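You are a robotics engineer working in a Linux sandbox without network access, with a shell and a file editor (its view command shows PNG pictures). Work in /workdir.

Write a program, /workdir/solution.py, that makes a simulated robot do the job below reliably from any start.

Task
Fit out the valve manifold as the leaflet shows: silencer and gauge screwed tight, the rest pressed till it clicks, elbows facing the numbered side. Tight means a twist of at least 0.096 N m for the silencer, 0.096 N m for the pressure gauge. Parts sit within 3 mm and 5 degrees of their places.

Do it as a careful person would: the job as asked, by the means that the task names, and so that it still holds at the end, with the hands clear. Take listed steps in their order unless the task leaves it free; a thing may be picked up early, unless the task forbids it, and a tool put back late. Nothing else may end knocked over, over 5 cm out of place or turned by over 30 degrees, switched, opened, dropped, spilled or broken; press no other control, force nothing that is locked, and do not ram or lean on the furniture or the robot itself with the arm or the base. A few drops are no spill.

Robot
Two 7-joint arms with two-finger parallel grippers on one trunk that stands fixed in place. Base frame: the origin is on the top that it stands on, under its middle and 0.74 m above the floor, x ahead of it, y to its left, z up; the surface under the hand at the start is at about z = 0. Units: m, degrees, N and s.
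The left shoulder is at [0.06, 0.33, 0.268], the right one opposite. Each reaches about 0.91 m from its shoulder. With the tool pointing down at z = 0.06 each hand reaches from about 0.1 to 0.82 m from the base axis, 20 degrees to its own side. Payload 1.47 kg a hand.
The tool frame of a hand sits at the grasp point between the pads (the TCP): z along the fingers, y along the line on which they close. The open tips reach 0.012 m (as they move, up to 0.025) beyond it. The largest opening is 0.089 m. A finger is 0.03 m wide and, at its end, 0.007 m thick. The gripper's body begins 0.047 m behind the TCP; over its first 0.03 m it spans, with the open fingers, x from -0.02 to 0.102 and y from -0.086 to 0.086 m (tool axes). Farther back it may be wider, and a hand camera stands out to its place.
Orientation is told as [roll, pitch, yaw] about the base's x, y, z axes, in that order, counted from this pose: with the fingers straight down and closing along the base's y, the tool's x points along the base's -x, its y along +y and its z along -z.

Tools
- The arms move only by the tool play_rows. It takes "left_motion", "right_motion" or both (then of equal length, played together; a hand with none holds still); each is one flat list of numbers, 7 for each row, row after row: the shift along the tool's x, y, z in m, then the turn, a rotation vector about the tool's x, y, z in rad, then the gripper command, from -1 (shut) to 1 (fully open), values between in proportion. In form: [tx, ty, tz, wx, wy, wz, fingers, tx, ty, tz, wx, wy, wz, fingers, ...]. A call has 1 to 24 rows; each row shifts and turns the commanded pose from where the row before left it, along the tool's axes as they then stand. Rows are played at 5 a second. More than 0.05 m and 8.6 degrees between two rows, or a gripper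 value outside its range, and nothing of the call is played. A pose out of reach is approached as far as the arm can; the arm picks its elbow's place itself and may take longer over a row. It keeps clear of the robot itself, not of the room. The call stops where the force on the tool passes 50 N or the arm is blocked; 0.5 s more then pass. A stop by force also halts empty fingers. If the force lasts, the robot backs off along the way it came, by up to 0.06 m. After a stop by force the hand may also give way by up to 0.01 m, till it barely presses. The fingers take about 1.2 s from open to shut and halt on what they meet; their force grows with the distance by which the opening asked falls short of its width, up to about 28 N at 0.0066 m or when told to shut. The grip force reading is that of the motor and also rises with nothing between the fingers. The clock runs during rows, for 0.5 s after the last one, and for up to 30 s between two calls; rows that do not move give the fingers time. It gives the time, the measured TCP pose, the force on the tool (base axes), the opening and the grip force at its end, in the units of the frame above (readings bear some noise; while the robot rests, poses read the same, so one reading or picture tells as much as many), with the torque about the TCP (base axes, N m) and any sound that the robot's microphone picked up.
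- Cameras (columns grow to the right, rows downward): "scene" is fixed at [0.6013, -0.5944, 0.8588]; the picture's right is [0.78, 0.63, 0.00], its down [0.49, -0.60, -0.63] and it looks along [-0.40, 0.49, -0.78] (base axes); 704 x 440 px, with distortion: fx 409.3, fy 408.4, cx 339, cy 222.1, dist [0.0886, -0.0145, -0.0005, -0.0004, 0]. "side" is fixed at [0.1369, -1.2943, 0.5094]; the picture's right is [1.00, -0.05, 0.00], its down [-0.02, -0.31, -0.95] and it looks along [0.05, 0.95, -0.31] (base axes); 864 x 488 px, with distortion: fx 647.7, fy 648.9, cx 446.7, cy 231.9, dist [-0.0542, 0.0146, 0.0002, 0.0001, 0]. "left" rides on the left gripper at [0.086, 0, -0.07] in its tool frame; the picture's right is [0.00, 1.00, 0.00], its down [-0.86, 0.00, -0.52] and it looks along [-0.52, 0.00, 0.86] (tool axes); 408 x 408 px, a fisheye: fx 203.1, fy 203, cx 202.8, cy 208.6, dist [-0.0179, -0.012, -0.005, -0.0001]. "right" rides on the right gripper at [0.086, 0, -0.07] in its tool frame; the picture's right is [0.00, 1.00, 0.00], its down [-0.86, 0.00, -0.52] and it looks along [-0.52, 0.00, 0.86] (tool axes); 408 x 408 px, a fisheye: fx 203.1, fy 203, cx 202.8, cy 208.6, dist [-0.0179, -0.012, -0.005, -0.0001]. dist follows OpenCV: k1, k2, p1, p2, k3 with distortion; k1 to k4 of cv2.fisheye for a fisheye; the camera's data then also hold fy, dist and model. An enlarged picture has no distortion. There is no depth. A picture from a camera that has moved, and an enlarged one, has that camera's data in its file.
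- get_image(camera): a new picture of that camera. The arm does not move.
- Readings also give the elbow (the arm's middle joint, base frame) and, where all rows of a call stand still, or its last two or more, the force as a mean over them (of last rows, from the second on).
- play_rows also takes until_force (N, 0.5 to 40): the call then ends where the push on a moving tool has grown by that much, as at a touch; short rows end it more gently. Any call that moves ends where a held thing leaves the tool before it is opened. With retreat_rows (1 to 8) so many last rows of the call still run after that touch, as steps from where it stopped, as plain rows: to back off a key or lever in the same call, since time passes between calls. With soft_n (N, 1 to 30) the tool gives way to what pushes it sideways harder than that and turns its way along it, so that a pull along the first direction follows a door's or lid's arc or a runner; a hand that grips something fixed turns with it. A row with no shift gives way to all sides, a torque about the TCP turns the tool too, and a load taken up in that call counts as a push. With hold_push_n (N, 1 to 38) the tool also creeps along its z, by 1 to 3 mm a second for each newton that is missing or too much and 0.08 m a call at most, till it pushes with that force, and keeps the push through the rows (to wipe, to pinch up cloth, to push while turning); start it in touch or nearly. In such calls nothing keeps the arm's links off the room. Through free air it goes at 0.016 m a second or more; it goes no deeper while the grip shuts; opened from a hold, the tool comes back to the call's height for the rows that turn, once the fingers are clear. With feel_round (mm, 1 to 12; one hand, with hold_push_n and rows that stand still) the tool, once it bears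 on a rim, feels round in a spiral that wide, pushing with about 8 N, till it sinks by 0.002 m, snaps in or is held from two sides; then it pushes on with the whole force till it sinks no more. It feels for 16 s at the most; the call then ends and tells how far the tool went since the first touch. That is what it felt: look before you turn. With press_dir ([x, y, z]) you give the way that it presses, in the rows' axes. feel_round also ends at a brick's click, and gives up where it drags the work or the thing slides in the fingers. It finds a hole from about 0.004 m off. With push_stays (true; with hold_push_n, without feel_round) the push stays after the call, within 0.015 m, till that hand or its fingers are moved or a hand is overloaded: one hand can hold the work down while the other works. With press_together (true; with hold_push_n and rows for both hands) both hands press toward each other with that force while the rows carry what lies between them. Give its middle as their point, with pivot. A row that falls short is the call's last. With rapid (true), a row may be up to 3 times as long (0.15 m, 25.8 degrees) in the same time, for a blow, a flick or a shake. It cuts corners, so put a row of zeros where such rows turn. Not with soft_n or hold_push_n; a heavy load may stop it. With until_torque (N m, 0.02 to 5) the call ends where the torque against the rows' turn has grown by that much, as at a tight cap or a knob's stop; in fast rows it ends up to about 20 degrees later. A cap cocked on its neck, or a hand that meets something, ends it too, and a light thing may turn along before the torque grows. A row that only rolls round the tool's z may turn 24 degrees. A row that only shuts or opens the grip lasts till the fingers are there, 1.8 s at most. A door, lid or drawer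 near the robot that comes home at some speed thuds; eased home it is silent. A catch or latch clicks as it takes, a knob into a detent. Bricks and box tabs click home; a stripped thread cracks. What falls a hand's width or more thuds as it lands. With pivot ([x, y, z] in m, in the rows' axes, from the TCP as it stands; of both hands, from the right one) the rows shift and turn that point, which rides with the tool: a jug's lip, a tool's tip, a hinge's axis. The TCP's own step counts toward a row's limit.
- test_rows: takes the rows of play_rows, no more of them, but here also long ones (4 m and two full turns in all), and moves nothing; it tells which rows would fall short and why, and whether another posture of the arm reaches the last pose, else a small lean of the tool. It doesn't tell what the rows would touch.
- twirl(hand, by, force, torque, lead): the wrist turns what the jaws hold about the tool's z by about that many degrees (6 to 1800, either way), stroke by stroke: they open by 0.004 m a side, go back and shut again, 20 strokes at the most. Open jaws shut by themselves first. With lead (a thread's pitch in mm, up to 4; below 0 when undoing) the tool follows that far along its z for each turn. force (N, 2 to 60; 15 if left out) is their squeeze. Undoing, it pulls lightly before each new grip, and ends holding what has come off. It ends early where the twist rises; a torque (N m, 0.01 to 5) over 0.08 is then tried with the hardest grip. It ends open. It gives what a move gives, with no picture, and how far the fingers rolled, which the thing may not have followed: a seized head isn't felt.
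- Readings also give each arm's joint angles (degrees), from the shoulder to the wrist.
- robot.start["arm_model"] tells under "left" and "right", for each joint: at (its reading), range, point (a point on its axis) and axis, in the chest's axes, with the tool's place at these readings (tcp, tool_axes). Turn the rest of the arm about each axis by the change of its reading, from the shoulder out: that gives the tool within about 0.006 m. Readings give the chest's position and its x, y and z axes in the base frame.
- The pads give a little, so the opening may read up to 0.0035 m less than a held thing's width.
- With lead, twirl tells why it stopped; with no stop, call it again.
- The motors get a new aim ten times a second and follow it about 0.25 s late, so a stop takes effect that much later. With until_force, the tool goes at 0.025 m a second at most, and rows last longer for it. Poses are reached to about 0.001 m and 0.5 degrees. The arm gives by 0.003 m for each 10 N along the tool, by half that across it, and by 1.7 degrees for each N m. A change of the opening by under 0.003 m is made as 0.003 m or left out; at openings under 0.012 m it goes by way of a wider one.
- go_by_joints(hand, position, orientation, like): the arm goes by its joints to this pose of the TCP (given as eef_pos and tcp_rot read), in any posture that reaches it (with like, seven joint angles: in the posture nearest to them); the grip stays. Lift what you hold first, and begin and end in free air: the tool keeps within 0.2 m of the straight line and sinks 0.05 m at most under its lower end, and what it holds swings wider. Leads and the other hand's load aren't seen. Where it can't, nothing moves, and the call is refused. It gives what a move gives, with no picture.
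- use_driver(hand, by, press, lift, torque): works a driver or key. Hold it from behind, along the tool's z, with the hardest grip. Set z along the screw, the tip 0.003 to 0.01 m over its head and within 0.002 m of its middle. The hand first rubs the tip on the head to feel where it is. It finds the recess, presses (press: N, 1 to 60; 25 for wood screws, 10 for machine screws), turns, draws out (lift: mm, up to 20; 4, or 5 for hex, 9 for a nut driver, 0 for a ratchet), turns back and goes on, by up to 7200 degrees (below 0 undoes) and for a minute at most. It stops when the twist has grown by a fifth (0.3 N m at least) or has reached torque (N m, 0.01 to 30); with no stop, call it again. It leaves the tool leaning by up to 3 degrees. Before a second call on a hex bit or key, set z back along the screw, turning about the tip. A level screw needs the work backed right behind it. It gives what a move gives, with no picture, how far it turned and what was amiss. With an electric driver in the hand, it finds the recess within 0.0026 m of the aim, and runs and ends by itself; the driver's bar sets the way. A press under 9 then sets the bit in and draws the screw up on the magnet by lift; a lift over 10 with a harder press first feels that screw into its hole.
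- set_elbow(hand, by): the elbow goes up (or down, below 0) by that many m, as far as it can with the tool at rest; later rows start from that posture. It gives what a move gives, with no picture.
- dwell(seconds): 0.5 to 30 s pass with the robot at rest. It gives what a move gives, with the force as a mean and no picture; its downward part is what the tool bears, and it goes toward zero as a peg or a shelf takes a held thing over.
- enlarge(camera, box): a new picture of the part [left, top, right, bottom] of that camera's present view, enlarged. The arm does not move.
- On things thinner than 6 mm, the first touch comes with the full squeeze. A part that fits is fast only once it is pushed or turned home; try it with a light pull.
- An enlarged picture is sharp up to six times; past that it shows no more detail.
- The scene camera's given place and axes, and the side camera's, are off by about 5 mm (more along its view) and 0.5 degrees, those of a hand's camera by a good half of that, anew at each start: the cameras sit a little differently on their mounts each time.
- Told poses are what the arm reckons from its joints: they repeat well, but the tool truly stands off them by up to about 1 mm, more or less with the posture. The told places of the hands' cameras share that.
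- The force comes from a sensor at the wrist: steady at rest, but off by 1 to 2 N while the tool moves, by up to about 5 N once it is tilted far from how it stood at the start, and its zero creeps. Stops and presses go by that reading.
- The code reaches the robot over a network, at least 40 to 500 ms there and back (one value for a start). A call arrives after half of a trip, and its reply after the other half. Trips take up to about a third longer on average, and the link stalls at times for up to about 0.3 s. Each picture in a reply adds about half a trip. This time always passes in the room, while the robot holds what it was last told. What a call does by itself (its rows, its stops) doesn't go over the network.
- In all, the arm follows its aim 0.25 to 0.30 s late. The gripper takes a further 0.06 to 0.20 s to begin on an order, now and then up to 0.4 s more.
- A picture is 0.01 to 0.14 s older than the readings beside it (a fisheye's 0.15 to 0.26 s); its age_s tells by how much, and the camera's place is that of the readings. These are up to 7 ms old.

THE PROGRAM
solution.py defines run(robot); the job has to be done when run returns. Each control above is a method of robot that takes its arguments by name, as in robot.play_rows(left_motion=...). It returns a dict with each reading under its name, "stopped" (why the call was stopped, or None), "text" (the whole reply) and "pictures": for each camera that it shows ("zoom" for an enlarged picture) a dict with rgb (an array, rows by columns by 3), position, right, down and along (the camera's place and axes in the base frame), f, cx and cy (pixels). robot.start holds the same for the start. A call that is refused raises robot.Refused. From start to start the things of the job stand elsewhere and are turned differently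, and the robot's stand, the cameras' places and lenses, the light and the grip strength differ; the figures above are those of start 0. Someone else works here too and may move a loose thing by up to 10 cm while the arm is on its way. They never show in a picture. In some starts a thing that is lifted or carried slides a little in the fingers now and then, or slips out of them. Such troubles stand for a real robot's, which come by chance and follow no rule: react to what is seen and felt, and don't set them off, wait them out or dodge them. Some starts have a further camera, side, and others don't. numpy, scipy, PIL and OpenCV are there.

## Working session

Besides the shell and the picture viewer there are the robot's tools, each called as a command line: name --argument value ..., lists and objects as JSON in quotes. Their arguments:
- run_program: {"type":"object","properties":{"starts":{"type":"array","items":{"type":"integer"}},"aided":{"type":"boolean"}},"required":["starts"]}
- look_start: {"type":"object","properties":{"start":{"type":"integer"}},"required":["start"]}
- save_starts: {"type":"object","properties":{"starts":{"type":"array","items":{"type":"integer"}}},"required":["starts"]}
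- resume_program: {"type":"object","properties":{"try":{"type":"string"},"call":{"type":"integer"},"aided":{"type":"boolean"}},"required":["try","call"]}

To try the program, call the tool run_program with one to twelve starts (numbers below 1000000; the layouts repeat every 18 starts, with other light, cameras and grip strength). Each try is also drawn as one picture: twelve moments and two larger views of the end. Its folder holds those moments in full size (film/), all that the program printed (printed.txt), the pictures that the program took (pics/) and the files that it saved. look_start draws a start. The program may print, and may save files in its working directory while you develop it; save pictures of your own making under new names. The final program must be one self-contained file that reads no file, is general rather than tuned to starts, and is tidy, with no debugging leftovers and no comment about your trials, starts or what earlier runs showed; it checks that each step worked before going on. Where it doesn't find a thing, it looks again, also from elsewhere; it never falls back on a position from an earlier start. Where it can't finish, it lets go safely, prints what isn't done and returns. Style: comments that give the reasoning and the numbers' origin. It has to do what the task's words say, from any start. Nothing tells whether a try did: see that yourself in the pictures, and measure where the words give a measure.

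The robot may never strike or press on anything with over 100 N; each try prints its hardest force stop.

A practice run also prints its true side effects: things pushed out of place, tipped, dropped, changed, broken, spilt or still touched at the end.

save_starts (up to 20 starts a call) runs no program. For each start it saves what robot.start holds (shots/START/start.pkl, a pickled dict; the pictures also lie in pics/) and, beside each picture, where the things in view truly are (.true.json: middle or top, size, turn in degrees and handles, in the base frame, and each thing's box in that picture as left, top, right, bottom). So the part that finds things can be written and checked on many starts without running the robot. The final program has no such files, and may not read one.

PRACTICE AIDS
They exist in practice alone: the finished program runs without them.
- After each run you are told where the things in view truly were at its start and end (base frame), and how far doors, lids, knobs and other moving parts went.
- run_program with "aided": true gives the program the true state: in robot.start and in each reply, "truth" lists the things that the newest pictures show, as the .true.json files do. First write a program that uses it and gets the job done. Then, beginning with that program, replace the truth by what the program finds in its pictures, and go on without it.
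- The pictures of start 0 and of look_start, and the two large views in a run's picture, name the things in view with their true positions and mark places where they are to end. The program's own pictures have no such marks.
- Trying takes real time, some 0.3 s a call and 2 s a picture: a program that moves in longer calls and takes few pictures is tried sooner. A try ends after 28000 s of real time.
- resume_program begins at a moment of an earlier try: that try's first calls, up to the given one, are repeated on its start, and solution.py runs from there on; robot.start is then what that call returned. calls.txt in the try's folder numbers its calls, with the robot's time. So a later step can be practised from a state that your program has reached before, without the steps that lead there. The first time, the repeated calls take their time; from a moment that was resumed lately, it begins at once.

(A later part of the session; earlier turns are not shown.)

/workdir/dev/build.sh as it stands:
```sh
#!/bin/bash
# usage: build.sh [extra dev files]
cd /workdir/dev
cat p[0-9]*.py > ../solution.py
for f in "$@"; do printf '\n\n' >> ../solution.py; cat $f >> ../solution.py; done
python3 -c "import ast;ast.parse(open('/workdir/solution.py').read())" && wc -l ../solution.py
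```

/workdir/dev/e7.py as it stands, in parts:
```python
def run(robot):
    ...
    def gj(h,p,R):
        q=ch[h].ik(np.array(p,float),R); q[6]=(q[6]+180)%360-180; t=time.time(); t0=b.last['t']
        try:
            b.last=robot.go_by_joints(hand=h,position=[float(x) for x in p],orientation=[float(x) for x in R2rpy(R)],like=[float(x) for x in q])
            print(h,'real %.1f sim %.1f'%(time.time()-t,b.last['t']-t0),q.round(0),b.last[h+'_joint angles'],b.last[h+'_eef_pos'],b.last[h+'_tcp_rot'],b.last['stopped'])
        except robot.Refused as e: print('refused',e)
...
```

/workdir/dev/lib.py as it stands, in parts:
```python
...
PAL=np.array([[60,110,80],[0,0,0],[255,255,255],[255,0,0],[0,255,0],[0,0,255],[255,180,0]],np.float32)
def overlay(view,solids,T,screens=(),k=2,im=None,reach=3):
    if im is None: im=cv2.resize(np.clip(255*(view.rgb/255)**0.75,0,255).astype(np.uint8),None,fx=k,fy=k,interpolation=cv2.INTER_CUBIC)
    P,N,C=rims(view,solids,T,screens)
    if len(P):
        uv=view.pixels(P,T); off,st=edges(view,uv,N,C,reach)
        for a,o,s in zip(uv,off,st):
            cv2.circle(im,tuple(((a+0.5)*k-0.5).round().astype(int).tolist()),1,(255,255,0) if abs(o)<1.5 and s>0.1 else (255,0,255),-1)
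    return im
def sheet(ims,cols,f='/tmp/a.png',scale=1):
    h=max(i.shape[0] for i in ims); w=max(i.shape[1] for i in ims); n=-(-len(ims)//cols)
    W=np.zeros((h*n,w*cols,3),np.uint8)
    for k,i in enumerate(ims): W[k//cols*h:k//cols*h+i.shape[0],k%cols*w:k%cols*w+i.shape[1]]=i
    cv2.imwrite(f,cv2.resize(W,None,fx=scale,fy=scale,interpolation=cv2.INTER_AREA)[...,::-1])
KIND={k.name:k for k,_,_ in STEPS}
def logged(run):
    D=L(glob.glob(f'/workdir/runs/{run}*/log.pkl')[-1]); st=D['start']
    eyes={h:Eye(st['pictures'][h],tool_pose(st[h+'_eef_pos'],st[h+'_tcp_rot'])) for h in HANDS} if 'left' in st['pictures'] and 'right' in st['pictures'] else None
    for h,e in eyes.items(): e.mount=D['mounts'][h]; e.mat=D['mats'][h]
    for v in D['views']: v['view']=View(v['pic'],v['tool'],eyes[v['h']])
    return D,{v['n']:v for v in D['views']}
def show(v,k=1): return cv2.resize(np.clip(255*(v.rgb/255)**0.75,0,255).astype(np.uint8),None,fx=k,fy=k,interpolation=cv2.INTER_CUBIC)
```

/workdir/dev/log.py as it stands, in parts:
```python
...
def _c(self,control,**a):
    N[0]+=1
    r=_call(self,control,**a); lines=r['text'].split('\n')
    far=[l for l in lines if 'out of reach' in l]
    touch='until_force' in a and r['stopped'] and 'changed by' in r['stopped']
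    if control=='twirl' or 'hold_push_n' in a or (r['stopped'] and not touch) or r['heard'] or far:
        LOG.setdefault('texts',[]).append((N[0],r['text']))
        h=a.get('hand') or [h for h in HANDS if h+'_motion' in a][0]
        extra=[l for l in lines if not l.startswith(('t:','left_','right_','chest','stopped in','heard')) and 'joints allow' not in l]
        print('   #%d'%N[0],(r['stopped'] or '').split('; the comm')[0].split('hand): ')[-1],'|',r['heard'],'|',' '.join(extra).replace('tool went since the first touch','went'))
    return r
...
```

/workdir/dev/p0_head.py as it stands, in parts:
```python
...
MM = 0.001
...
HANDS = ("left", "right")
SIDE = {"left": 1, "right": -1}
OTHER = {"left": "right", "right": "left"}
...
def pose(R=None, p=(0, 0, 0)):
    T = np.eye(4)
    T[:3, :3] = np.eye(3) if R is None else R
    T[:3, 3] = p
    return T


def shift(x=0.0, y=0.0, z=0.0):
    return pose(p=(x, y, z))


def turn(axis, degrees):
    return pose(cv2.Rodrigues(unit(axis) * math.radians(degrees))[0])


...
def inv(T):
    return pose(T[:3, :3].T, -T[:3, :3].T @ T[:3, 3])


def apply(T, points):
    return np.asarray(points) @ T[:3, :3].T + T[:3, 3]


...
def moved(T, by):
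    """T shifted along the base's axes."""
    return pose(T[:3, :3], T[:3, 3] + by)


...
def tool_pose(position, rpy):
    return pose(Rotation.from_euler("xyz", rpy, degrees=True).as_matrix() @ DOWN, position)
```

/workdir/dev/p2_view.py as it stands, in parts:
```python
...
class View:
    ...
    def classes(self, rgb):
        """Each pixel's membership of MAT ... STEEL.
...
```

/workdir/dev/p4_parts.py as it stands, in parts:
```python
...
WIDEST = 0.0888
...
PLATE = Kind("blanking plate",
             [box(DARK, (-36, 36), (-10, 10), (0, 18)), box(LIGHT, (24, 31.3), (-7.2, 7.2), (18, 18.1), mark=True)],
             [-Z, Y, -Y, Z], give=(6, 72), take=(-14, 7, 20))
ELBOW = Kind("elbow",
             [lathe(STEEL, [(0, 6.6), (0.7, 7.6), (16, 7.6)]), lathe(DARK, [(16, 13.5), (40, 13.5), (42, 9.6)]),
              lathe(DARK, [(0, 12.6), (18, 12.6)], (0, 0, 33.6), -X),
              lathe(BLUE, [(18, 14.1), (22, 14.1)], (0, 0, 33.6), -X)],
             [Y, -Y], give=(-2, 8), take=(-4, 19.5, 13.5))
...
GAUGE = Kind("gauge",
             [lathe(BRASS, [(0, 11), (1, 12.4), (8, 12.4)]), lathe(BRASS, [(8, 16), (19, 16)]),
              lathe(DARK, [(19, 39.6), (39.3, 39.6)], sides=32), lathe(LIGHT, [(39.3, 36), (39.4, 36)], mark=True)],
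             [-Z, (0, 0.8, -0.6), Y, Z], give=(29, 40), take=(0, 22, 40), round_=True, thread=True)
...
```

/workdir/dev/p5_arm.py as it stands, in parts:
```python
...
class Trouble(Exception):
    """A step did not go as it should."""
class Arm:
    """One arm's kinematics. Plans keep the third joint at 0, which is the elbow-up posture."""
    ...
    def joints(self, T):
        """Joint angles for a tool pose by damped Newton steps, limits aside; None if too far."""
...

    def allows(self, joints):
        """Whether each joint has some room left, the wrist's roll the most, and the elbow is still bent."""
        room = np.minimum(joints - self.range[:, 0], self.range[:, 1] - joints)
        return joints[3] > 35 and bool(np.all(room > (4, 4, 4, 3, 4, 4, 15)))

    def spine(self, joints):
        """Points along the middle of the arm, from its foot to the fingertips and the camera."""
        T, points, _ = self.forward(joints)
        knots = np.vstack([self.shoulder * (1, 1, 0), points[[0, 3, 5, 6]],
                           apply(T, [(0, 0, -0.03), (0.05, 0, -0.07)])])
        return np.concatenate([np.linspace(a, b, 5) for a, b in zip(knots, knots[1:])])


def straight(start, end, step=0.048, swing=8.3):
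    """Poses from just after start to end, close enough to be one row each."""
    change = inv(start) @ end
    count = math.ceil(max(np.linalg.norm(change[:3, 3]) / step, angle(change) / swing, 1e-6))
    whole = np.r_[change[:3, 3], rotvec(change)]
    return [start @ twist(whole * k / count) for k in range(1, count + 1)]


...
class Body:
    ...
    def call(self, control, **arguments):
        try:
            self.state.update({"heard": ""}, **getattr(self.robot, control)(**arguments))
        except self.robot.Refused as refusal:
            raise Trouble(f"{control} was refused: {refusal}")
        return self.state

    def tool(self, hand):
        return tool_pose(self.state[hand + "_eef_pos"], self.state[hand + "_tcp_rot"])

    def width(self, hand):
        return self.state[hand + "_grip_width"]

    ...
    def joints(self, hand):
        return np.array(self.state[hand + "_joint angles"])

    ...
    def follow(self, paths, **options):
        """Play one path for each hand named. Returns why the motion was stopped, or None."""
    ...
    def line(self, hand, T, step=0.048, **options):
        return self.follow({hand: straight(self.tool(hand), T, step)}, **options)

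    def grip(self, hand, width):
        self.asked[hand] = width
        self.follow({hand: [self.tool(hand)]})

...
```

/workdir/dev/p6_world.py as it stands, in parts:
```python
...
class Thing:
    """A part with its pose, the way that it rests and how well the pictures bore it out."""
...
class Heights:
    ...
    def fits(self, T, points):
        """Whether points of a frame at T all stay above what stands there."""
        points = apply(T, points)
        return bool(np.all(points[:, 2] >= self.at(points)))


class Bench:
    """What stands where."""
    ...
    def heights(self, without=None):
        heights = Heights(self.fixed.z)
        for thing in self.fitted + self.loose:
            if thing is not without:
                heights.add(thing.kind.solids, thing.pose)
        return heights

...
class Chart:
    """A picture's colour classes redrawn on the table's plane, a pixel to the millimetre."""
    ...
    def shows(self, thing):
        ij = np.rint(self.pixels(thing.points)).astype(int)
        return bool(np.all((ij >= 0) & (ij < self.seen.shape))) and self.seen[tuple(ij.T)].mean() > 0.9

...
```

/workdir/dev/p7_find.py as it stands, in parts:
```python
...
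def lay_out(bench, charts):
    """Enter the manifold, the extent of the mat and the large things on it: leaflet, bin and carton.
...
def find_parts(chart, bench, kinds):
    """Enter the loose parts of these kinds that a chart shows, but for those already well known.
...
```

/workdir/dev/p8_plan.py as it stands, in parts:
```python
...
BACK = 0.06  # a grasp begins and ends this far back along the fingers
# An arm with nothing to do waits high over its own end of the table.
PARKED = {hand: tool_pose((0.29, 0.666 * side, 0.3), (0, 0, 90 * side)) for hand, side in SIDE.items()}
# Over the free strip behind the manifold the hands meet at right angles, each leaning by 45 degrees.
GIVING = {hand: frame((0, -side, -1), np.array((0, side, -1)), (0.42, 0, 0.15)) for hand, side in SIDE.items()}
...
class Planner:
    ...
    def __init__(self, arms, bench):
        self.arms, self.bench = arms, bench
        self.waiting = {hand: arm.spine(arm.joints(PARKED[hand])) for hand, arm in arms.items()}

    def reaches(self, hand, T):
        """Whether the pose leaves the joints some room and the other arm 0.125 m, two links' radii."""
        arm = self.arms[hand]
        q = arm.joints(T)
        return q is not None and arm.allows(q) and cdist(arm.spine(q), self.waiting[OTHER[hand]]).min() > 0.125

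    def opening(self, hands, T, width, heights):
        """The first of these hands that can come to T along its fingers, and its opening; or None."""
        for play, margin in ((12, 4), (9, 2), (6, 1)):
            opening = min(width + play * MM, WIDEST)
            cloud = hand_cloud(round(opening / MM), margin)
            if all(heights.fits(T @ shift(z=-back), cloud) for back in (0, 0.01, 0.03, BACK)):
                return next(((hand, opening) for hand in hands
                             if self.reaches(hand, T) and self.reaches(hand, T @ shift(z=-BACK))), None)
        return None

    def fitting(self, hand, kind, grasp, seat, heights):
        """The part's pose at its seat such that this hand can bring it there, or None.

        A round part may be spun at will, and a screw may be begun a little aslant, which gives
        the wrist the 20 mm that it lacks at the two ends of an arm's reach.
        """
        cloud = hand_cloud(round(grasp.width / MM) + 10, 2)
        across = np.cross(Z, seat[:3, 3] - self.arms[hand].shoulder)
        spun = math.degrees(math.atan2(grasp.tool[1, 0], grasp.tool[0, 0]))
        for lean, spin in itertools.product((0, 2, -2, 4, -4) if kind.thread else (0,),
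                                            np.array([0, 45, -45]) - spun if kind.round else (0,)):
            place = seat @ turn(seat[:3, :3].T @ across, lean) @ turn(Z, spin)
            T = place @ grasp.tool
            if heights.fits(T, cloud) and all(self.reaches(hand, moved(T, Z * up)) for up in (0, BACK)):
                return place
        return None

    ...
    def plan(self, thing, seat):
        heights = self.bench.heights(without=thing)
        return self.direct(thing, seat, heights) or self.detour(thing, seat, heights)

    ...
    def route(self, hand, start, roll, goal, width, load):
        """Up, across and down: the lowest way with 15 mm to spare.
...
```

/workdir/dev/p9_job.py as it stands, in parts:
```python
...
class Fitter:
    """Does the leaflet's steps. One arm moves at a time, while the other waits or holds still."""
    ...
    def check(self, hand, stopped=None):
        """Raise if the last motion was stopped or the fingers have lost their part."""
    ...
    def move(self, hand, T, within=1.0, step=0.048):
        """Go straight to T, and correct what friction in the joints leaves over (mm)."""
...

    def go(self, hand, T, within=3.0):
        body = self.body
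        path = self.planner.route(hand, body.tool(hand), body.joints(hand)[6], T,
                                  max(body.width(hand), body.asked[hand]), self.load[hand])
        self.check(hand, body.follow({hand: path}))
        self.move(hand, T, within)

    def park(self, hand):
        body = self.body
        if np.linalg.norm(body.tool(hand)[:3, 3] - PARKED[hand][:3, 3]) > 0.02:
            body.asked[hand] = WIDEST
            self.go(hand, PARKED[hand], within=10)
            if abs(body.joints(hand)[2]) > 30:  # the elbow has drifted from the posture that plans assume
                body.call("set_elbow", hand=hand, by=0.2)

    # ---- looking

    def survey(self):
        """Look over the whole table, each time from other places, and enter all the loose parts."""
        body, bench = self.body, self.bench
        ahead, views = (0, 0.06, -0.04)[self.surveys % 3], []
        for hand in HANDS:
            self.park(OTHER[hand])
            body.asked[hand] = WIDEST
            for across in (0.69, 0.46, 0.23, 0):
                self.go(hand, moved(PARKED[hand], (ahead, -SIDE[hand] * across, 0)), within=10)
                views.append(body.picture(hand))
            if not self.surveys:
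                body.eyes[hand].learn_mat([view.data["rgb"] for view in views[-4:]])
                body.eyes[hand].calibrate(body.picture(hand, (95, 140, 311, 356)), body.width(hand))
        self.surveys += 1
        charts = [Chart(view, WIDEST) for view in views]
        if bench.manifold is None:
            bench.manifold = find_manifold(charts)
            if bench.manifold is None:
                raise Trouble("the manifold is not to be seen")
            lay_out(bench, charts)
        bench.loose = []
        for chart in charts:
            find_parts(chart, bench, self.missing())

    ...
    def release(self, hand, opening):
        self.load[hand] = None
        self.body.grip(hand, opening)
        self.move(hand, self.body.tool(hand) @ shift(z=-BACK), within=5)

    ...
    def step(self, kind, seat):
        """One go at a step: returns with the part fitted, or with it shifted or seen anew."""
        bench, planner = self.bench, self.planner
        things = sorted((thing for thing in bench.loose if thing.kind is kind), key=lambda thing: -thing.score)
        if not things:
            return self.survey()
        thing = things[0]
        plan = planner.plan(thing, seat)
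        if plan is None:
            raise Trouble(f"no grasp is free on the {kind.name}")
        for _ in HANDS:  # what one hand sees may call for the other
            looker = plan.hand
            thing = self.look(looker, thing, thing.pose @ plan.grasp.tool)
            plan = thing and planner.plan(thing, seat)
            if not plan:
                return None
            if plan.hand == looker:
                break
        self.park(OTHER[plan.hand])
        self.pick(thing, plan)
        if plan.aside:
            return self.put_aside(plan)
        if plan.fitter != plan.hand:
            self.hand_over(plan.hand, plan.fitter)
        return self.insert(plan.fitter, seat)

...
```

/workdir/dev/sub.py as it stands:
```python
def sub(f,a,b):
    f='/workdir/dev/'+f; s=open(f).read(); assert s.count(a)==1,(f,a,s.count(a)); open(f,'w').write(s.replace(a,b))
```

```bash
cd /workdir; head -12 runs/015_start18/printed.txt | cut -c1-250; python3 - <<'E'
import pickle
D=pickle.load(open('/workdir/runs/015_start18/log.pkl','rb'))
for n,t in D['texts']:
    if n in (149,154) or n<25 and n%2: print(n,[l for l in t.split('\n') if 'joint angles' in l or 'eef' in l or 'elbow' in l])
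E
```

```text
   #2  |  | right hand out of reach, approached as far as the arm can: row 1
#0-20 survey red0.7 blu0.7 elb0.4 blu0.8 gre0.7 bla0.6 sil0.6 elb0.5 elb0.5 gau0.5 sto0.8 elb0.5
#20-22 look left blue valve -> [463.9 300.5   9.6] 0.75
   #29 the held thing left the tool |  | 
blue valve at station 1: the blue valve is no longer in the left hand
   #33  |  | left hand out of reach, approached as far as the arm can: row 1
   #43  |  | left hand out of reach, approached as far as the arm can: row 1
#33-51 survey blu0.8 red0.7 elb0.6 blu0.7 gre0.7 bla0.5 gau0.4 elb0.4 elb0.4 sil0.7 sto0.7 elb0.4
   #53  |  | right hand out of reach, approached as far as the arm can: row 1
#51-55 look left blue valve -> [461.9 299.7   9.6] 0.74
#55-62 pick w 72.0 of 72.0 
   pass 0.91 [ 0.3 -0.7 -2.2] [-1.9 -0.4 -0.3]
149 ['left_eef_pos: [0.2891, 0.6653, 0.3009]', 'left_joint angles: [-28.8, -15.6, -23.8, 119.6, -6.2, 74.8, -139.9]', 'left_elbow: [0.0209, 0.3331, 0.5629]', 'right_eef_pos: [0.1739, 0.1778, 0.1012]', 'right_joint angles: [29.0, 29.7, 53.4, 113.5, -30.4, 52.1, 53.7]', 'right_elbow: [0.1899, -0.2101, 0.5071]']
154 ['left_eef_pos: [0.2891, 0.6652, 0.3009]', 'left_joint angles: [-28.8, -15.6, -23.8, 119.6, -6.2, 74.8, -139.9]', 'left_elbow: [0.0209, 0.3331, 0.5629]', 'right_eef_pos: [0.1737, 0.1777, 0.1425]', 'right_joint angles: [26.5, 25.4, 56.7, 111.6, -25.6, 56.8, 50.6]', 'right_elbow: [0.176, -0.2231, 0.5201]']
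```

View /workdir/runs/015_start18/film.png

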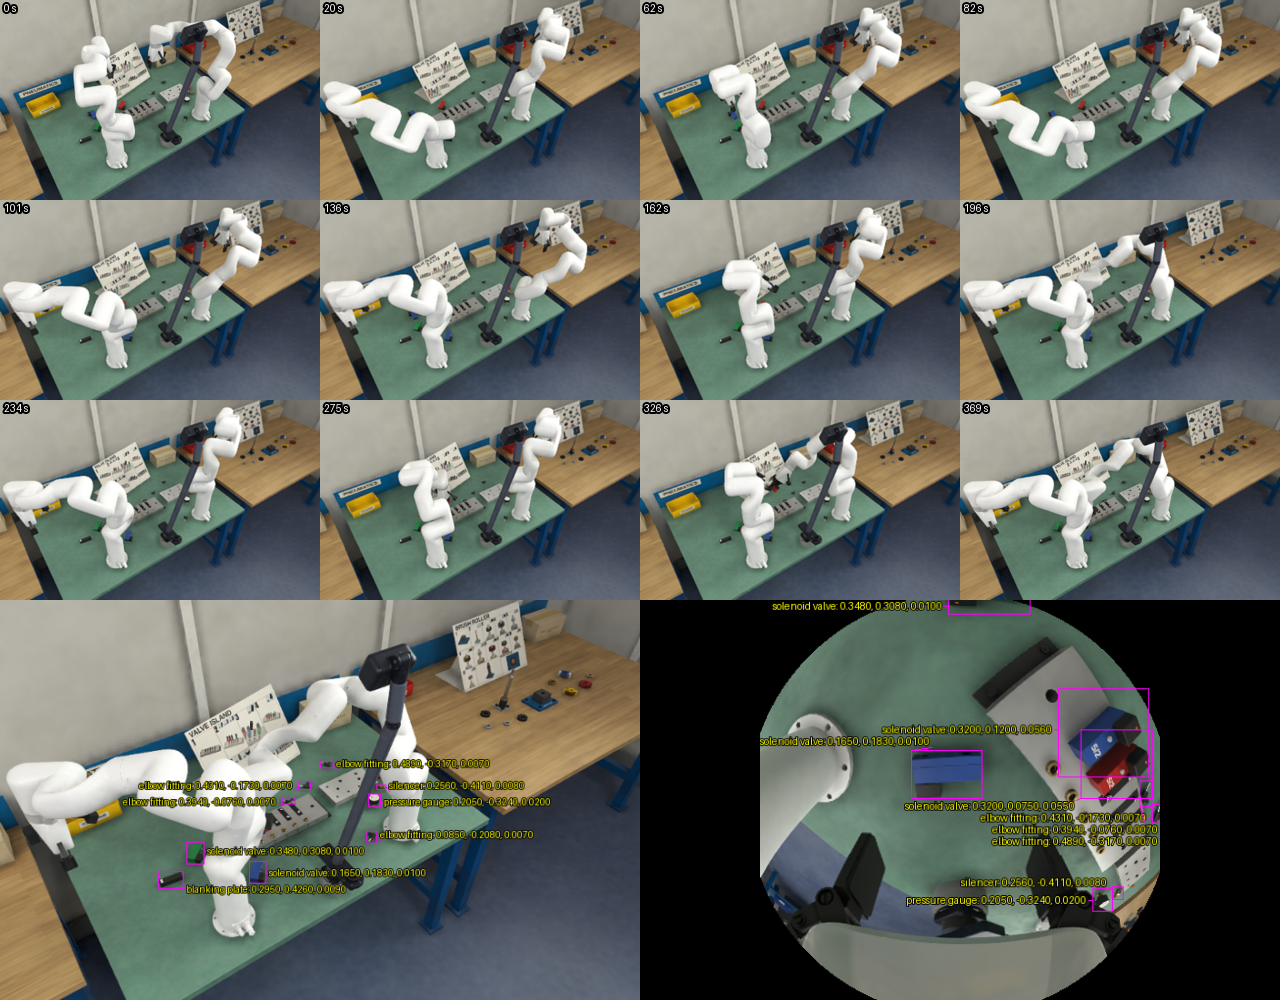

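```bash
cd /workdir; cat > dev/e10.py <<'E'
np.set_printoptions(suppress=True,linewidth=200)
def run(robot):
    F=Fitter(robot); b=F.body
    def byj(h,q1):
        P=PK[h]; q=b.arms[h].joints(P); q[2]=q[0]-q1; q[0]=q1; t=b.state['t']
        b.call('go_by_joints',hand=h,position=[0.335,0.735*SIDE[h],0.3],orientation=[0,0,90*SIDE[h]],like=[float(v) for v in q])
        print(h,q.round(),b.joints(h),((b.tool(h)-P)[:3,3]*1000).round(1),round(b.state['t']-t,1),b.state['stopped'])
    PK={h:tool_pose((0.335,0.735*SIDE[h],0.3),(0,0,90*SIDE[h])) for h in HANDS}
    for h in HANDS: F.go(h,PK[h]); print(b.joints(h))
    byj('left',-160); byj('right',56)
    def test(h,T):
        rows=b.rows(h,F.planner.route(h,b.tool(h),b.joints(h)[6],T,0.03,None))
        T0=b.tool(h); path=F.planner.route(h,T0,b.joints(h)[6],T,0.03,None); path=path[::2]+path[-1:]
        r=robot.test_rows(**{h+'_motion':sum(b.rows(h,path[-24:]),[])}); print(h,T[:3,3].round(3),r['text'][-230:].replace('\n',' '))
    for p in ((0.165,0.183,0.03),(0.201,0.27,0.067),(0.25,0.328,0.07),(0.19,0.30,0.03),(0.10,0.2,0.03)):
        test('right',tool_pose(p,(0,0,180)))
    for p in ((0.201,-0.31,0.067),(0.10,-0.2,0.03),(0.25,-0.368,0.07),(0.25,-0.368,0.09)): 
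        if p[0]>0.24:
            byj('left',-56); F.go('right',PK['right'])
            for lean in (0,2,4):
              T=shift(*p)@turn(np.cross(Z,np.array(p)-b.arms['right'].shoulder),-lean)@tool_pose((0,0,0),(0,0,180)); print(lean,b.arms['right'].joints(T).round()); test('right',T)
    byj('left',-56)
    for p in ((0.201,-0.31,0.067),(0.10,-0.2,0.03)): test('left',tool_pose(p,(0,0,180)))
    byj('left',-160)
    F.go('right',tool_pose((0.201,0.27,0.12),(0,0,180))); print(b.joints('right'))
E
dev/build.sh e10.py
```

```text
1387 ../solution.py
```

run_program --starts '[18]' --aided true

```text
start 18: the program crashed; ended at 45 s after 28 calls; force stops 0; side effects: none; picture: runs/016_start18/film.png
truly, at the start (base frame, m): solenoid valve middle [0.464, 0.3, 0.01], turned -128.0 degrees; solenoid valve middle [0.43, 0.078, 0.01], turned 3.0 degrees; solenoid valve middle [0.165, 0.183, 0.01], turned 14.0 degrees; blanking plate middle [0.295, 0.426, 0.009], turned -8.0 degrees; solenoid valve middle [0.348, 0.308, 0.01], turned 8.0 degrees; elbow fitting middle [0.431, -0.173, 0.007], turned 139.0 degrees; elbow fitting middle [0.085, -0.208, 0.007], turned -160.0 degrees; elbow fitting middle [0.394, -0.076, 0.007], turned 120.0 degrees; elbow fitting middle [0.489, -0.317, 0.007], turned 114.0 degrees; port stopper middle [0.312, -0.447, 0.007], turned -65.0 degrees; pressure gauge middle [0.205, -0.324, 0.02], turned 154.0 degrees; silencer middle [0.256, -0.411, 0.008], turned -27.0 degrees; leaflet middle [0.641, -0.041, 0.133], turned -76.0 degrees
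truly, at the end (base frame, m): solenoid valve middle [0.464, 0.3, 0.01], turned -128.0 degrees; solenoid valve middle [0.43, 0.078, 0.01], turned 3.0 degrees; solenoid valve middle [0.165, 0.183, 0.01], turned 14.0 degrees; blanking plate middle [0.295, 0.426, 0.009], turned -8.0 degrees; solenoid valve middle [0.348, 0.308, 0.01], turned 8.0 degrees; elbow fitting middle [0.431, -0.173, 0.007], turned 139.0 degrees; elbow fitting middle [0.085, -0.208, 0.007], turned -160.0 degrees; elbow fitting middle [0.394, -0.076, 0.007], turned 120.0 degrees; elbow fitting middle [0.489, -0.317, 0.007], turned 114.0 degrees; port stopper middle [0.312, -0.447, 0.007], turned -65.0 degrees; pressure gauge middle [0.205, -0.324, 0.02], turned 154.0 degrees; silencer middle [0.256, -0.411, 0.008], turned -27.0 degrees; leaflet middle [0.641, -0.041, 0.133], turned -76.0 degrees; undrilled tube middle [0.39, 1.05, 0.03], turned -90.0 degrees; undrilled tube middle [0.45, 1.05, 0.03], turned -90.0 degrees
l short: row 13, 14, 15, 16, 17, 18, 19, 20 (row 13: joint 1 at its end (1 is at the shoulder); short by 0.055 m and 4.0 degrees; another posture of the arm reaches the last pose)
right [0.1  0.2  0.03] , 16, 17, 18, 19 (row 14: joint 1 at its end (1 is at the shoulder); short by 0.068 m and 4.0 degrees; no clear posture reaches the last pose from here; it does with the tool turned by [15.0, 0.0, 0.0] degrees about the base axes)
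left [ -56.    2.    0.  103.    0.   75. -146.] [ -57.4    1.9    1.6  102.8   -0.1   75.1 -145.9] [-0.1  0.  -0.3] 6.8 None
0 [-11. -47.   0. 182.  -0.  44. -11.]
right [ 0.25  -0.368  0.07 ] every row is in reach
2 [-11. -50.   0. 184.  -0.  44. -11.]
right [ 0.25  -0.368  0.07 ] every row is in reach
4 [-11. -54.   0. 186.  -0.  44. -11.]
right [ 0.25  -0.368  0.07 ] every row is in reach
left [ -56.    2.    0.  103.    0.   75. -146.] [ -57.5    2.     1.7  102.8   -0.1   75.2 -145.8] [ 0.  -0.1 -0.3] 2.5 None
0 [-11. -52.   0. 181.  -0.  51. -11.]
right [ 0.25  -0.368  0.09 ] every row is in reach
2 [-11. -55.   0. 182.  -0.  51. -11.]
right [ 0.25  -0.368  0.09 ] every row is in reach
4 [-11. -59.   0. 184.  -0.  51. -11.]
right [ 0.25  -0.368  0.09 ] every row is in reach
left [ -56.    2.    0.  103.    0.   75. -146.] [ -57.5    2.     1.7  102.8   -0.1   75.2 -145.8] [ 0.1 -0.2 -0.3] 2.5 None
left [ 0.201 -0.31   0.067] every row is in reach
left [ 0.1  -0.2   0.03] hort: row 16, 17, 18, 19 (row 16: the arm would meet the other arm; short by 0.019 m and 1.0 degrees; no clear posture reaches the last pose from here; it does with the tool turned by [-15.0, 0.0, 0.0] degrees about the base axes)
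left [-160.    2.  104.  103.    0.   75. -146.] [-134.1   19.4   89.2  102.1  -19.8   78.4 -130.6] [-0.3  0.  -0.5] 4.5 None
Traceback (most recent call last):
  File "solution.py", line 1387, in run
    F.go('right',tool_pose((0.201,0.27,0.12),(0,0,180))); print(b.joints('right'))
    ~~~~^^^^^^^^^^^^^^^^^^^^^^^^^^^^^^^^^^^^^^^^^^^^^^^^
  File "solution.py", line 1154, in go
    self.move(hand, T, within)
    ~~~~~~~~~^^^^^^^^^^^^^^^^^
  File "solution.py", line 1147, in move
    raise Trouble(f"the {hand} hand does not get to {T[:3, 3].round(2)}")
<run_path>.Trouble: the right hand does not get to [0.2  0.27 0.12]
```

```bash
cd /workdir; head -9 runs/016_start18/printed.txt | cut -c1-260
```

```text
[  -2.9    3.4  -54.6  102.7    3.1   75.4 -148.1]
[  47.1  -27.7  -86.8  101.1  -27.8   81.8 -124.9]
left [-160.    2.  104.  103.    0.   75. -146.] [-134.3   19.5   89.5  102.   -19.9   78.6 -130.8] [-0.4 -0.5  0. ] 3.9 None
right [  56.    2. -112.  103.   -0.   75. -146.] [  52.2   -7.  -104.4  102.7   -6.8   75.6 -140.4] [0.1 0.  0.7] 1.5 None
right [0.165 0.183 0.03 ] right hand would fall short: row 14, 15, 16, 17, 18 (row 14: joint 1 at its end (1 is at the shoulder); short by 0.065 m and 4.0 degrees; another posture of the arm reaches the last pose)
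right [0.201 0.27  0.067] right hand would fall short: row 13, 14, 15, 16, 17, 18 (row 13: joint 1 at its end (1 is at the shoulder); short by 0.02 m and 1.0 degrees; another posture of the arm reaches the last pose)
right [0.25  0.328 0.07 ] right hand would fall short: row 13, 14, 15, 16, 17, 18, 19 (row 13: joint 1 at its end (1 is at the shoulder); short by 0.092 m and 5.0 degrees; another posture of the arm reaches the last pose)
right [0.19 0.3  0.03] right hand would fall short: row 13, 14, 15, 16, 17, 18, 19, 20 (row 13: joint 1 at its end (1 is at the shoulder); short by 0.055 m and 4.0 degrees; another posture of the arm reaches the last pose)
right [0.1  0.2  0.03] , 16, 17, 18, 19 (row 14: joint 1 at its end (1 is at the shoulder); short by 0.068 m and 4.0 degrees; no clear posture reaches the last pose from here; it does with the tool turned by [15.0, 0.0, 0.0] degrees about the base axes)
```

```bash
cd /workdir; cat > dev/e10.py <<'E'
import re
np.set_printoptions(suppress=True,linewidth=200)
def run(robot):
    F=Fitter(robot); b=F.body
    def byj(h,q1):
        P=PK[h]; q=b.arms[h].joints(P); q[2]=q[0]-q1; q[0]=q1; t=b.state['t']
        b.call('go_by_joints',hand=h,position=[0.335,0.735*SIDE[h],0.3],orientation=[0,0,90*SIDE[h]],like=[float(v) for v in q])
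        print(h,q1,b.joints(h).round(),round(b.state['t']-t,1))
    PK={h:tool_pose((0.335,0.735*SIDE[h],0.3),(0,0,90*SIDE[h])) for h in HANDS}
    for h in HANDS: F.go(h,PK[h]); byj(h,-56)
    def probe(h,p):
        T0=b.tool(h); T=tool_pose(p,(0,0,180)); path=straight(T0,T,0.3,60)
        t=robot.test_rows(**{h+'_motion':sum(b.rows(h,path),[])})['text']
        m=re.search(r'\((row \d+: )(.*?); short by ([\d.]+)',t)
        return 'ok' if not m else '%s %s'%(m.group(2)[-9:],m.group(3))
    for h in HANDS:
        o=OTHER[h]; s=SIDE[o]; F.go(h,tool_pose((0.3,0.15*s,0.13),(0,0,180))); print(h,b.joints(h).round())
        for q1 in (-56,-120,-170,30):
            byj(o,q1)
            print('  ',[probe(h,(0.06+r*math.cos(math.radians(a)),s*(0.33-r*math.sin(math.radians(a))),0.06)) for a in (0,30,60,90) for r in (0.13,)])
        byj(o,-56); F.go(h,PK[h]); byj(h,-56)
    h='right'; F.go(h,tool_pose((0.32,-0.36,0.13),(0,0,180)))
    print([probe(h,(0.06+r,-0.35,z)) for z in (0.03,0.07) for r in (0.19,0.17,0.15,0.13)])
    F.move(h,tool_pose((0.25,-0.368,0.13),(0,0,180))); F.move(h,tool_pose((0.25,-0.368,0.07),(0,0,180))); print(b.joints(h),b.state['right_elbow'])
E
dev/build.sh e10.py
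```

```text
1386 ../solution.py
```

run_program --starts '[19]' --aided true

```text
start 19: the program ran to its end; ended at 87 s after 70 calls; force stops 0; side effects: none; picture: runs/017_start19/film.png
truly, at the start (base frame, m): solenoid valve middle [0.264, 0.325, 0.01], turned -72.0 degrees; solenoid valve middle [0.161, 0.446, 0.01], turned 17.0 degrees; solenoid valve middle [0.433, 0.262, 0.01], turned 130.0 degrees; blanking plate middle [0.457, 0.457, 0.009], turned -76.0 degrees; solenoid valve middle [0.458, 0.126, 0.01], turned 98.0 degrees; elbow fitting middle [0.171, 0.075, 0.007], turned 97.0 degrees; elbow fitting middle [0.547, -0.317, 0.007], turned 22.0 degrees; elbow fitting middle [0.203, -0.366, 0.007], turned 40.0 degrees; elbow fitting middle [0.457, -0.045, 0.007], turned 122.0 degrees; port stopper middle [0.203, 0.02, 0.007], turned 46.0 degrees; pressure gauge middle [0.41, -0.131, 0.02], turned -70.0 degrees; silencer middle [0.219, -0.021, 0.008], turned 143.0 degrees; leaflet middle [0.65, -0.063, 0.133], turned -91.0 degrees
truly, at the end (base frame, m): solenoid valve middle [0.264, 0.325, 0.01], turned -72.0 degrees; solenoid valve middle [0.161, 0.446, 0.01], turned 17.0 degrees; solenoid valve middle [0.433, 0.262, 0.01], turned 130.0 degrees; blanking plate middle [0.457, 0.457, 0.009], turned -76.0 degrees; solenoid valve middle [0.458, 0.126, 0.01], turned 98.0 degrees; elbow fitting middle [0.171, 0.075, 0.007], turned 97.0 degrees; elbow fitting middle [0.547, -0.317, 0.007], turned 22.0 degrees; elbow fitting middle [0.203, -0.366, 0.007], turned 40.0 degrees; elbow fitting middle [0.457, -0.045, 0.007], turned 122.0 degrees; port stopper middle [0.203, 0.02, 0.007], turned 46.0 degrees; pressure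 gauge middle [0.41, -0.131, 0.02], turned -70.0 degrees; silencer middle [0.219, -0.021, 0.008], turned 143.0 degrees; undrilled tube middle [0.39, 1.05, 0.03], turned -90.0 degrees; undrilled tube middle [0.45, 1.05, 0.03], turned -90.0 degrees
left -56 [ -42.    2.  -14.  103.    0.   75. -146.] 3.1
right -56 [ -37.    2.  -19.  103.    0.   75. -146.] 1.2
left [ 42.  20.  24. 109. -10.  52.  70.]
right -56 [ -37.    2.  -19.  103.    0.   75. -146.] 1.2
   ['other arm 0.033', 'other arm 0.045', 'other arm 0.064', 'other arm 0.11']
right -120 [-113.    4.   59.  102.   -4.   76. -143.] 3.1
   ['other arm 0.033', 'ok', "ot's body 0.008", "ot's body 0.048"]
right -170 [-165.   -7.  106.  103.    6.   76. -151.] 2.4
   ['ok', 'ok', "ot's body 0.008", "ot's body 0.048"]
right 30 [  20.   10.  -81.  102.   10.   76. -154.] 5.2
   ['ok', 'ok', 'other arm 0.02', 'other arm 0.072']
right -56 [ -45.    2.  -11.  103.    1.   75. -146.] 3.0
left -56 [ -40.    2.  -17.  103.    1.   75. -146.] 1.2
right [ 41.  21.  25. 109. -11.  53.  71.]
left -56 [ -40.    2.  -17.  103.    1.   75. -146.] 1.2
   ['other arm 0.044', 'other arm 0.048', 'other arm 0.063', 'other arm 0.11']
left -120 [-110.    3.   56.  103.   -3.   75. -144.] 3.0
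   ['other arm 0.035', 'ok', "ot's body 0.008", "ot's body 0.045"]
left -170 [-166.   -7.  106.  102.    7.   76. -151.] 2.6
   ['ok', 'ok', "ot's body 0.008", "ot's body 0.045"]
left 30 [  20.   10.  -81.  102.   10.   76. -154.] 5.2
   ['ok', 'ok', 'other arm 0.019', 'other arm 0.07']
left -56 [ -50.    2.   -6.  103.    0.   75. -146.] 3.0
right -56 [ -42.    2.  -14.  103.    0.   75. -146.] 1.1
['ok', 'shoulder) 0.011', 'shoulder) 0.031', 'shoulder) 0.043', 'ok', 'ok', 'shoulder) 0.009', 'shoulder) 0.025']
[ 32.1 -71.  -62.6 177.2 -61.6  72.3  29.6] [-0.143, -0.513, 0.3859]
```

```bash
cd /workdir; python3 - <<'E'
exec(open('/workdir/dev/sub.py').read())
sub('p8_plan.py','''# An arm with nothing to do waits high over its own end of the table.
PARKED = {hand: tool_pose((0.29, 0.666 * side, 0.3), (0, 0, 90 * side)) for hand, side in SIDE.items()}
''','''# An arm with nothing to do waits high over its own end of the table, with its upper arm upright.
PARKING = {hand: ([0.335, 0.735 * side, 0.3], [0, 0, 90 * side]) for hand, side in SIDE.items()}
PARKED = {hand: tool_pose(*PARKING[hand]) for hand in HANDS}
''')
sub('p8_plan.py','''        self.waiting = {hand: arm.spine(arm.joints(PARKED[hand])) for hand, arm in arms.items()}
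''','''        trunk = np.linspace((-0.02, 0, 0.3), (-0.02, 0, 0.6), 7)
        self.others = {hand: np.vstack([trunk, arms[other].spine(arms[other].joints(PARKED[other]))])
                       for hand, other in OTHER.items()}
        self.barred = {hand: [] for hand in HANDS}  # poses that the arm has turned out not to reach
''')
sub('p8_plan.py','''        """Whether the pose leaves the joints some room and the other arm 0.125 m, two links' radii."""
        arm = self.arms[hand]
        q = arm.joints(T)
        return q is not None and arm.allows(q) and cdist(arm.spine(q), self.waiting[OTHER[hand]]).min() > 0.125
''','''        """Whether the joints allow the pose, 0.125 m (two links' radii) off the trunk and the other arm."""
        arm = self.arms[hand]
        q = arm.joints(T)
        wrist = apply(T, (0, 0, -0.2))
        return q is not None and arm.allows(q) and cdist(arm.spine(q), self.others[hand]).min() > 0.125 \\
            and all(np.linalg.norm(wrist - apply(bad, (0, 0, -0.2))) > 0.02 for bad in self.barred[hand])
''')
sub('p8_plan.py','''        """The part's pose at its seat such that this hand can bring it there, or None.

        A round part may be spun at will, and a screw may be begun a little aslant, which gives
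        the wrist the 20 mm that it lacks at the two ends of an arm's reach.
        """''','''        """The part's pose at its seat, spun if it is round, where this hand can bring it there; or None."""''')
sub('p8_plan.py','''        across = np.cross(Z, seat[:3, 3] - self.arms[hand].shoulder)
''','')
sub('p8_plan.py','''        for lean, spin in itertools.product((0, 2, -2, 4, -4) if kind.thread else (0,),
                                            np.array([0, 45, -45]) - spun if kind.round else (0,)):
            place = seat @ turn(seat[:3, :3].T @ across, lean) @ turn(Z, spin)
            T = place @ grasp.tool
            if heights.fits(T, cloud) and all(self.reaches(hand, moved(T, Z * up)) for up in (0, BACK)):
''','''        for spin in np.array([0, 45, -45]) - spun if kind.round else (0,):
            place = seat @ turn(Z, spin)
            T = place @ grasp.tool
            if heights.fits(T, cloud) and all(self.reaches(hand, moved(T, Z * up), fold) for up in (0, BACK)):
''')
sub('p8_plan.py','''    def fitting(self, hand, kind, grasp, seat, heights):''','''    def fitting(self, hand, kind, grasp, seat, heights, fold=0):''')
s=open('/workdir/dev/p8_plan.py').read()
s=s.replace(", heights, fold=0):",", heights):").replace("moved(T, Z * up), fold)","moved(T, Z * up), seat_only)")
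s=s.replace("moved(T, Z * up), seat_only)","moved(T, Z * up), kind.thread)").replace("def reaches(self, hand, T):","def reaches(self, hand, T, folded=False):").replace("arm.allows(q) and","arm.allows(q, folded) and")
open('/workdir/dev/p8_plan.py','w').write(s)
sub('p5_arm.py','''    def allows(self, joints):
        """Whether each joint has some room left, the wrist's roll the most, and the elbow is still bent."""
        room = np.minimum(joints - self.range[:, 0], self.range[:, 1] - joints)
        return joints[3] > 35 and bool(np.all(room > (4, 4, 4, 3, 4, 4, 15)))
''','''    def allows(self, joints, folded):
        """Whether each joint has some room left, the wrist's roll the most, and the elbow is still bent.

        Where it has to, the arm gets 20 mm nearer to its own foot by swinging its folded elbow aside.
        """
        room = np.minimum(joints - self.range[:, 0], self.range[:, 1] - joints)
        return joints[3] > 35 and bool(np.all(room > (4, 4, 4, -2.5 if folded else 3, 4, 4, 15)))
''')
s=open('/workdir/dev/p9_job.py').read()
a=s.index('    def go(self'); b=s.index('    # ---- looking')
s=s[:a]+'''    def travel(self, hand, T, within):
        body = self.body
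        path = self.planner.route(hand, body.tool(hand), body.joints(hand)[6], T,
                                  max(body.width(hand), body.asked[hand]), self.load[hand])
        self.check(hand, body.follow({hand: path}))
        self.move(hand, T, within)

    def park(self, hand, tucked=False):
        """Wait in the elbow-up posture; tucked, with the shoulder's wide housing turned to the back."""
        body = self.body
        if np.linalg.norm(body.tool(hand)[:3, 3] - PARKED[hand][:3, 3]) > 0.03:
            body.asked[hand] = WIDEST
            self.travel(hand, PARKED[hand], within=10)
        like = body.arms[hand].joints(PARKED[hand])
        if tucked:  # with the upper arm upright, the first and the third joint turn about one line
            like[[0, 2]] = -170, like[0] + 170
        if abs(body.joints(hand)[0] - like[0]) > 20:
            position, orientation = PARKING[hand]
            body.call("go_by_joints", hand=hand, position=position, orientation=orientation, like=like.tolist())

    def go(self, hand, T, within=3.0):
        """Travel to T, with the other arm out of the way unless it holds a part out."""
        body, other = self.body, OTHER[hand]
        if not self.load[other]:
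            near = np.linalg.norm((T[:3, 3] - body.arms[other].shoulder)[:2]) < 0.28
            self.park(other, tucked=near or body.joints(other)[0] < -140)
        if body.joints(hand)[0] < -140:
            self.park(hand)
        self.travel(hand, T, within)

'''+s[b:]
s=s.replace('''            raise Trouble(f"the {hand} hand does not get to''','''            self.planner.barred[hand].append(T)
            raise Trouble(f"the {hand} hand does not get to''')
s=s.replace('''            self.park(OTHER[hand])
            body.asked[hand] = WIDEST
            for across in (0.69, 0.46, 0.23, 0):
                self.go(hand, moved(PARKED[hand], (ahead, -SIDE[hand] * across, 0)), within=10)
''','''            body.asked[hand] = WIDEST
            for y in (-0.02, 0.21, 0.44, 0.67):  # the camera rides 0.086 m nearer to the middle
                self.go(hand, pose(PARKED[hand][:3, :3], (x, SIDE[hand] * y, 0.3)), within=10)
''').replace("ahead, views = (0, 0.06, -0.04)[self.surveys % 3], []","x, views = (0.29, 0.35, 0.25)[self.surveys % 3], []")
s=s.replace('''        self.park(OTHER[hand])
        body.asked[hand] = WIDEST
        self.go(hand, T)''','''        body.asked[hand] = WIDEST
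        self.go(hand, T)''').replace('''        self.park(OTHER[plan.hand])
''','')
s=s.replace('''        for hand in HANDS:
            if np.linalg.norm(self.body.tool(hand)[:3, 3] - PARKED[hand][:3, 3]) > 0.02:
                self.release(hand, self.body.width(hand) + 8 * MM)
        for hand in HANDS:
            self.park(hand)
''','''        body = self.body
        busy = [hand for hand in HANDS if np.linalg.norm(body.tool(hand)[:3, 3] - PARKED[hand][:3, 3]) > 0.03]
        for hand in busy:
            self.load[hand] = None
            body.grip(hand, body.width(hand) + 8 * MM)
            body.line(hand, body.tool(hand) @ shift(z=-BACK))
        for hand in busy:
            self.park(hand)
''')
open('/workdir/dev/p9_job.py','w').write(s)
sub('log.py',"far=[l for l in lines if 'out of reach' in l]","far=[l for l in lines if 'out of reach' in l and control=='play_rows']")
E
dev/build.sh log.py
```

```text
1425 ../solution.py
```

run_program --starts '[19]' --aided true

```text
start 19: the program ran to its end; ended at 625 s after 295 calls; force stops 1, the hardest at 50 N; side effects: none; picture: runs/018_start19/film.png
truly, at the start (base frame, m): solenoid valve middle [0.264, 0.325, 0.01], turned -72.0 degrees; solenoid valve middle [0.161, 0.446, 0.01], turned 17.0 degrees; solenoid valve middle [0.433, 0.262, 0.01], turned 130.0 degrees; blanking plate middle [0.457, 0.457, 0.009], turned -76.0 degrees; solenoid valve middle [0.458, 0.126, 0.01], turned 98.0 degrees; elbow fitting middle [0.171, 0.075, 0.007], turned 97.0 degrees; elbow fitting middle [0.547, -0.317, 0.007], turned 22.0 degrees; elbow fitting middle [0.203, -0.366, 0.007], turned 40.0 degrees; elbow fitting middle [0.457, -0.045, 0.007], turned 122.0 degrees; port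 stopper middle [0.203, 0.02, 0.007], turned 46.0 degrees; pressure gauge middle [0.41, -0.131, 0.02], turned -70.0 degrees; silencer middle [0.219, -0.021, 0.008], turned 143.0 degrees; leaflet middle [0.65, -0.063, 0.133], turned -91.0 degrees
truly, at the end (base frame, m): solenoid valve middle [0.32, 0.12, 0.055], turned -90.0 degrees; solenoid valve middle [0.32, 0.075, 0.055], turned -90.0 degrees; solenoid valve middle [0.319, 0.03, 0.056], turned -90.0 degrees; blanking plate middle [0.457, 0.457, 0.009], turned -76.0 degrees; solenoid valve middle [0.32, -0.06, 0.055], turned -90.0 degrees; elbow fitting middle [0.171, 0.075, 0.007], turned 97.0 degrees; elbow fitting middle [0.547, -0.317, 0.007], turned 22.0 degrees; elbow fitting middle [0.203, -0.366, 0.007], turned 40.0 degrees; elbow fitting middle [0.457, -0.045, 0.007], turned 122.0 degrees; port stopper middle [0.203, 0.02, 0.007], turned 46.0 degrees; pressure gauge middle [0.41, -0.131, 0.02], turned -70.0 degrees; silencer middle [0.219, -0.021, 0.008], turned 143.0 degrees; undrilled tube middle [0.39, 1.05, 0.03], turned -90.0 degrees; undrilled tube middle [0.45, 1.05, 0.03], turned -90.0 degrees
#0-22 survey blu0.6 blu0.7 gre0.7 sil0.7 sto0.7 elb0.5 red0.8 bla0.4 gau0.5 elb0.5 elb0.5 elb0.5
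blue valve at station 1: the right hand has no free way to [0.43 0.26 0.1 ]
#26-50 survey blu0.7 blu0.7 gre0.6 gau0.5 elb0.5 sto0.7 elb0.5 red0.7 bla0.4 sil0.8 elb0.6 elb0.6
blue valve at station 1: the right hand has no free way to [0.43 0.26 0.1 ]
#54-74 survey blu0.6 blu0.5 gre0.7 sil0.9 sto0.7 elb0.6 red0.5 bla0.4 gau0.5 elb0.5 elb0.5 elb0.5
#74-78 look right blue valve -> [263.4 324.9   9.6] 0.60
#78-85 pick w 72.0 of 72.0 
   pass 0.87 [-0.8  0.  -1.1] [-1.6 -0.2 -0.3]
   aim 0.90 0.80 [ 0.   0.1 -0.2] [-0.1  0.1  0.1] [-0.1 -0.4  0.1]
   #107 it sank and bears again, or is held from two sides | snap | the left went: [-0.0005, 0.0002, -0.0071]
   left over [-0.2  0.3 -1.1]
#101-110 insert left t=241
#110-112 look left red valve -> [161.1 445.2   9.7] 0.74
#112-118 pick w 72.0 of 72.3 aside
#123-125 look left red valve -> [238.7 501.    9.6] 0.70
#125-130 pick w 72.0 of 72.0 
   pass 0.93 [-0.4 -0.4 -1.7] [-0.8 -0.5 -0.5]
   aim 0.78 0.65 [-1.2 -0.1 -1.3] [-0.1  1.6 -0.1] [-0.4 -0.3 -0.2]
   #154 it sank and bears again, or is held from two sides | snap | the right went: [-0.0002, -0.0006, -0.0074]
   left over [-0.3  0.3 -1.4]
#146-157 insert right t=333
#157-161 look right blue valve -> [434.2 262.5   9.6] 0.74
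#161-167 pick w 72.0 of 72.0 
   pass 0.90 [-0.6 -0.2 -2.5] [-1.4 -0.4 -0.3]
   aim 0.86 0.74 [-0.4  0.1 -0.2] [-0.2  0.1  0.1] [ 0.1 -0.1  0.1]
   #188 the force on the tool passed its limit at 50 N (the readings are from after the stop) | snap | the left went: [-0.0007, 0.0002, -0.0064] stops so far: 1, the hardest at 50 N
   left over [-1.   0.  -0.5]
#184-191 insert left t=399
#191-193 look left green valve -> [459.2 125.5   9.6] 0.69
#193-199 pick w 72.0 of 72.0 
   pass 0.90 [-1.1  0.3 -1.1] [-1.1 -0.2 -0.7]
   aim 0.65 0.84 [ 0.1 -0.1 -0.3] [-0.1 -0.5 -0. ] [-0.3 -0.4 -0.3]
   #224 it sank and bears again, or is held from two sides | snap | the right went: [-0.0003, -0.0002, -0.0066] stops so far: 1, the hardest at 50 N
   left over [-0.4  0.3 -2.1]
#216-227 insert right t=475
#227-230 look left blanking plate -> None
#230-249 survey sil0.6 sto0.7 elb0.5 bla0.4 gau0.5 elb0.5 elb0.5 elb0.6
#249-253 look left blanking plate -> None
#253-272 survey gau0.5 elb0.6 elb0.5 bla0.4 sil0.7 sto0.7 elb0.6 elb0.5
#272-276 look left blanking plate -> None
#276-295 survey gau0.5 elb0.1 sil0.9 sto0.7 elb0.6 bla0.4 elb0.4 elb0.5 elb0.5
cpu 98
```

```bash
cd /workdir; cat >> dev/lib.py <<'E'
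def bench_of(D,v):
    B=Bench([Arm(D['start'],h).shoulder for h in HANDS]); B.manifold=v['manifold']
    lay_out(B,[Chart(w['view'],WIDEST) for w in D['views'][:10] if w['who']=='survey' and w['pic'].get('model')=='fisheye'])
    B.fitted=[Thing(KIND[n],T) for n,T in v['fitted']]; B.loose=[Thing(KIND[n],T,d,s) for n,T,d,s in v['loose']]
    return B
def classmap(v): return (v.classes(v.smooth)[...,:7]@PAL).astype(np.uint8)
E
cat > /tmp/d.py <<'E'
exec(open('/workdir/dev/lib.py').read())
D,V=logged('018'); v=V[230]; B=bench_of(D,v); B.loose=[]
c=Chart(v['view'],WIDEST); find_parts(c,B,[PLATE,ELBOW,GAUGE]); print([(t.kind.name,t.score,t.middle,t.down,c.shows(t)) for t in B.loose], v['view'].mat)
sheet([show(v['view']),classmap(v['view'])]+[overlay(v['view'],t.kind.solids,inv(v['view'].camera)@t.pose,k=1) for t in B.loose],3)
E
python3 /tmp/d.py
```

```text
[] [103.82122  128.27722  106.253876]
```

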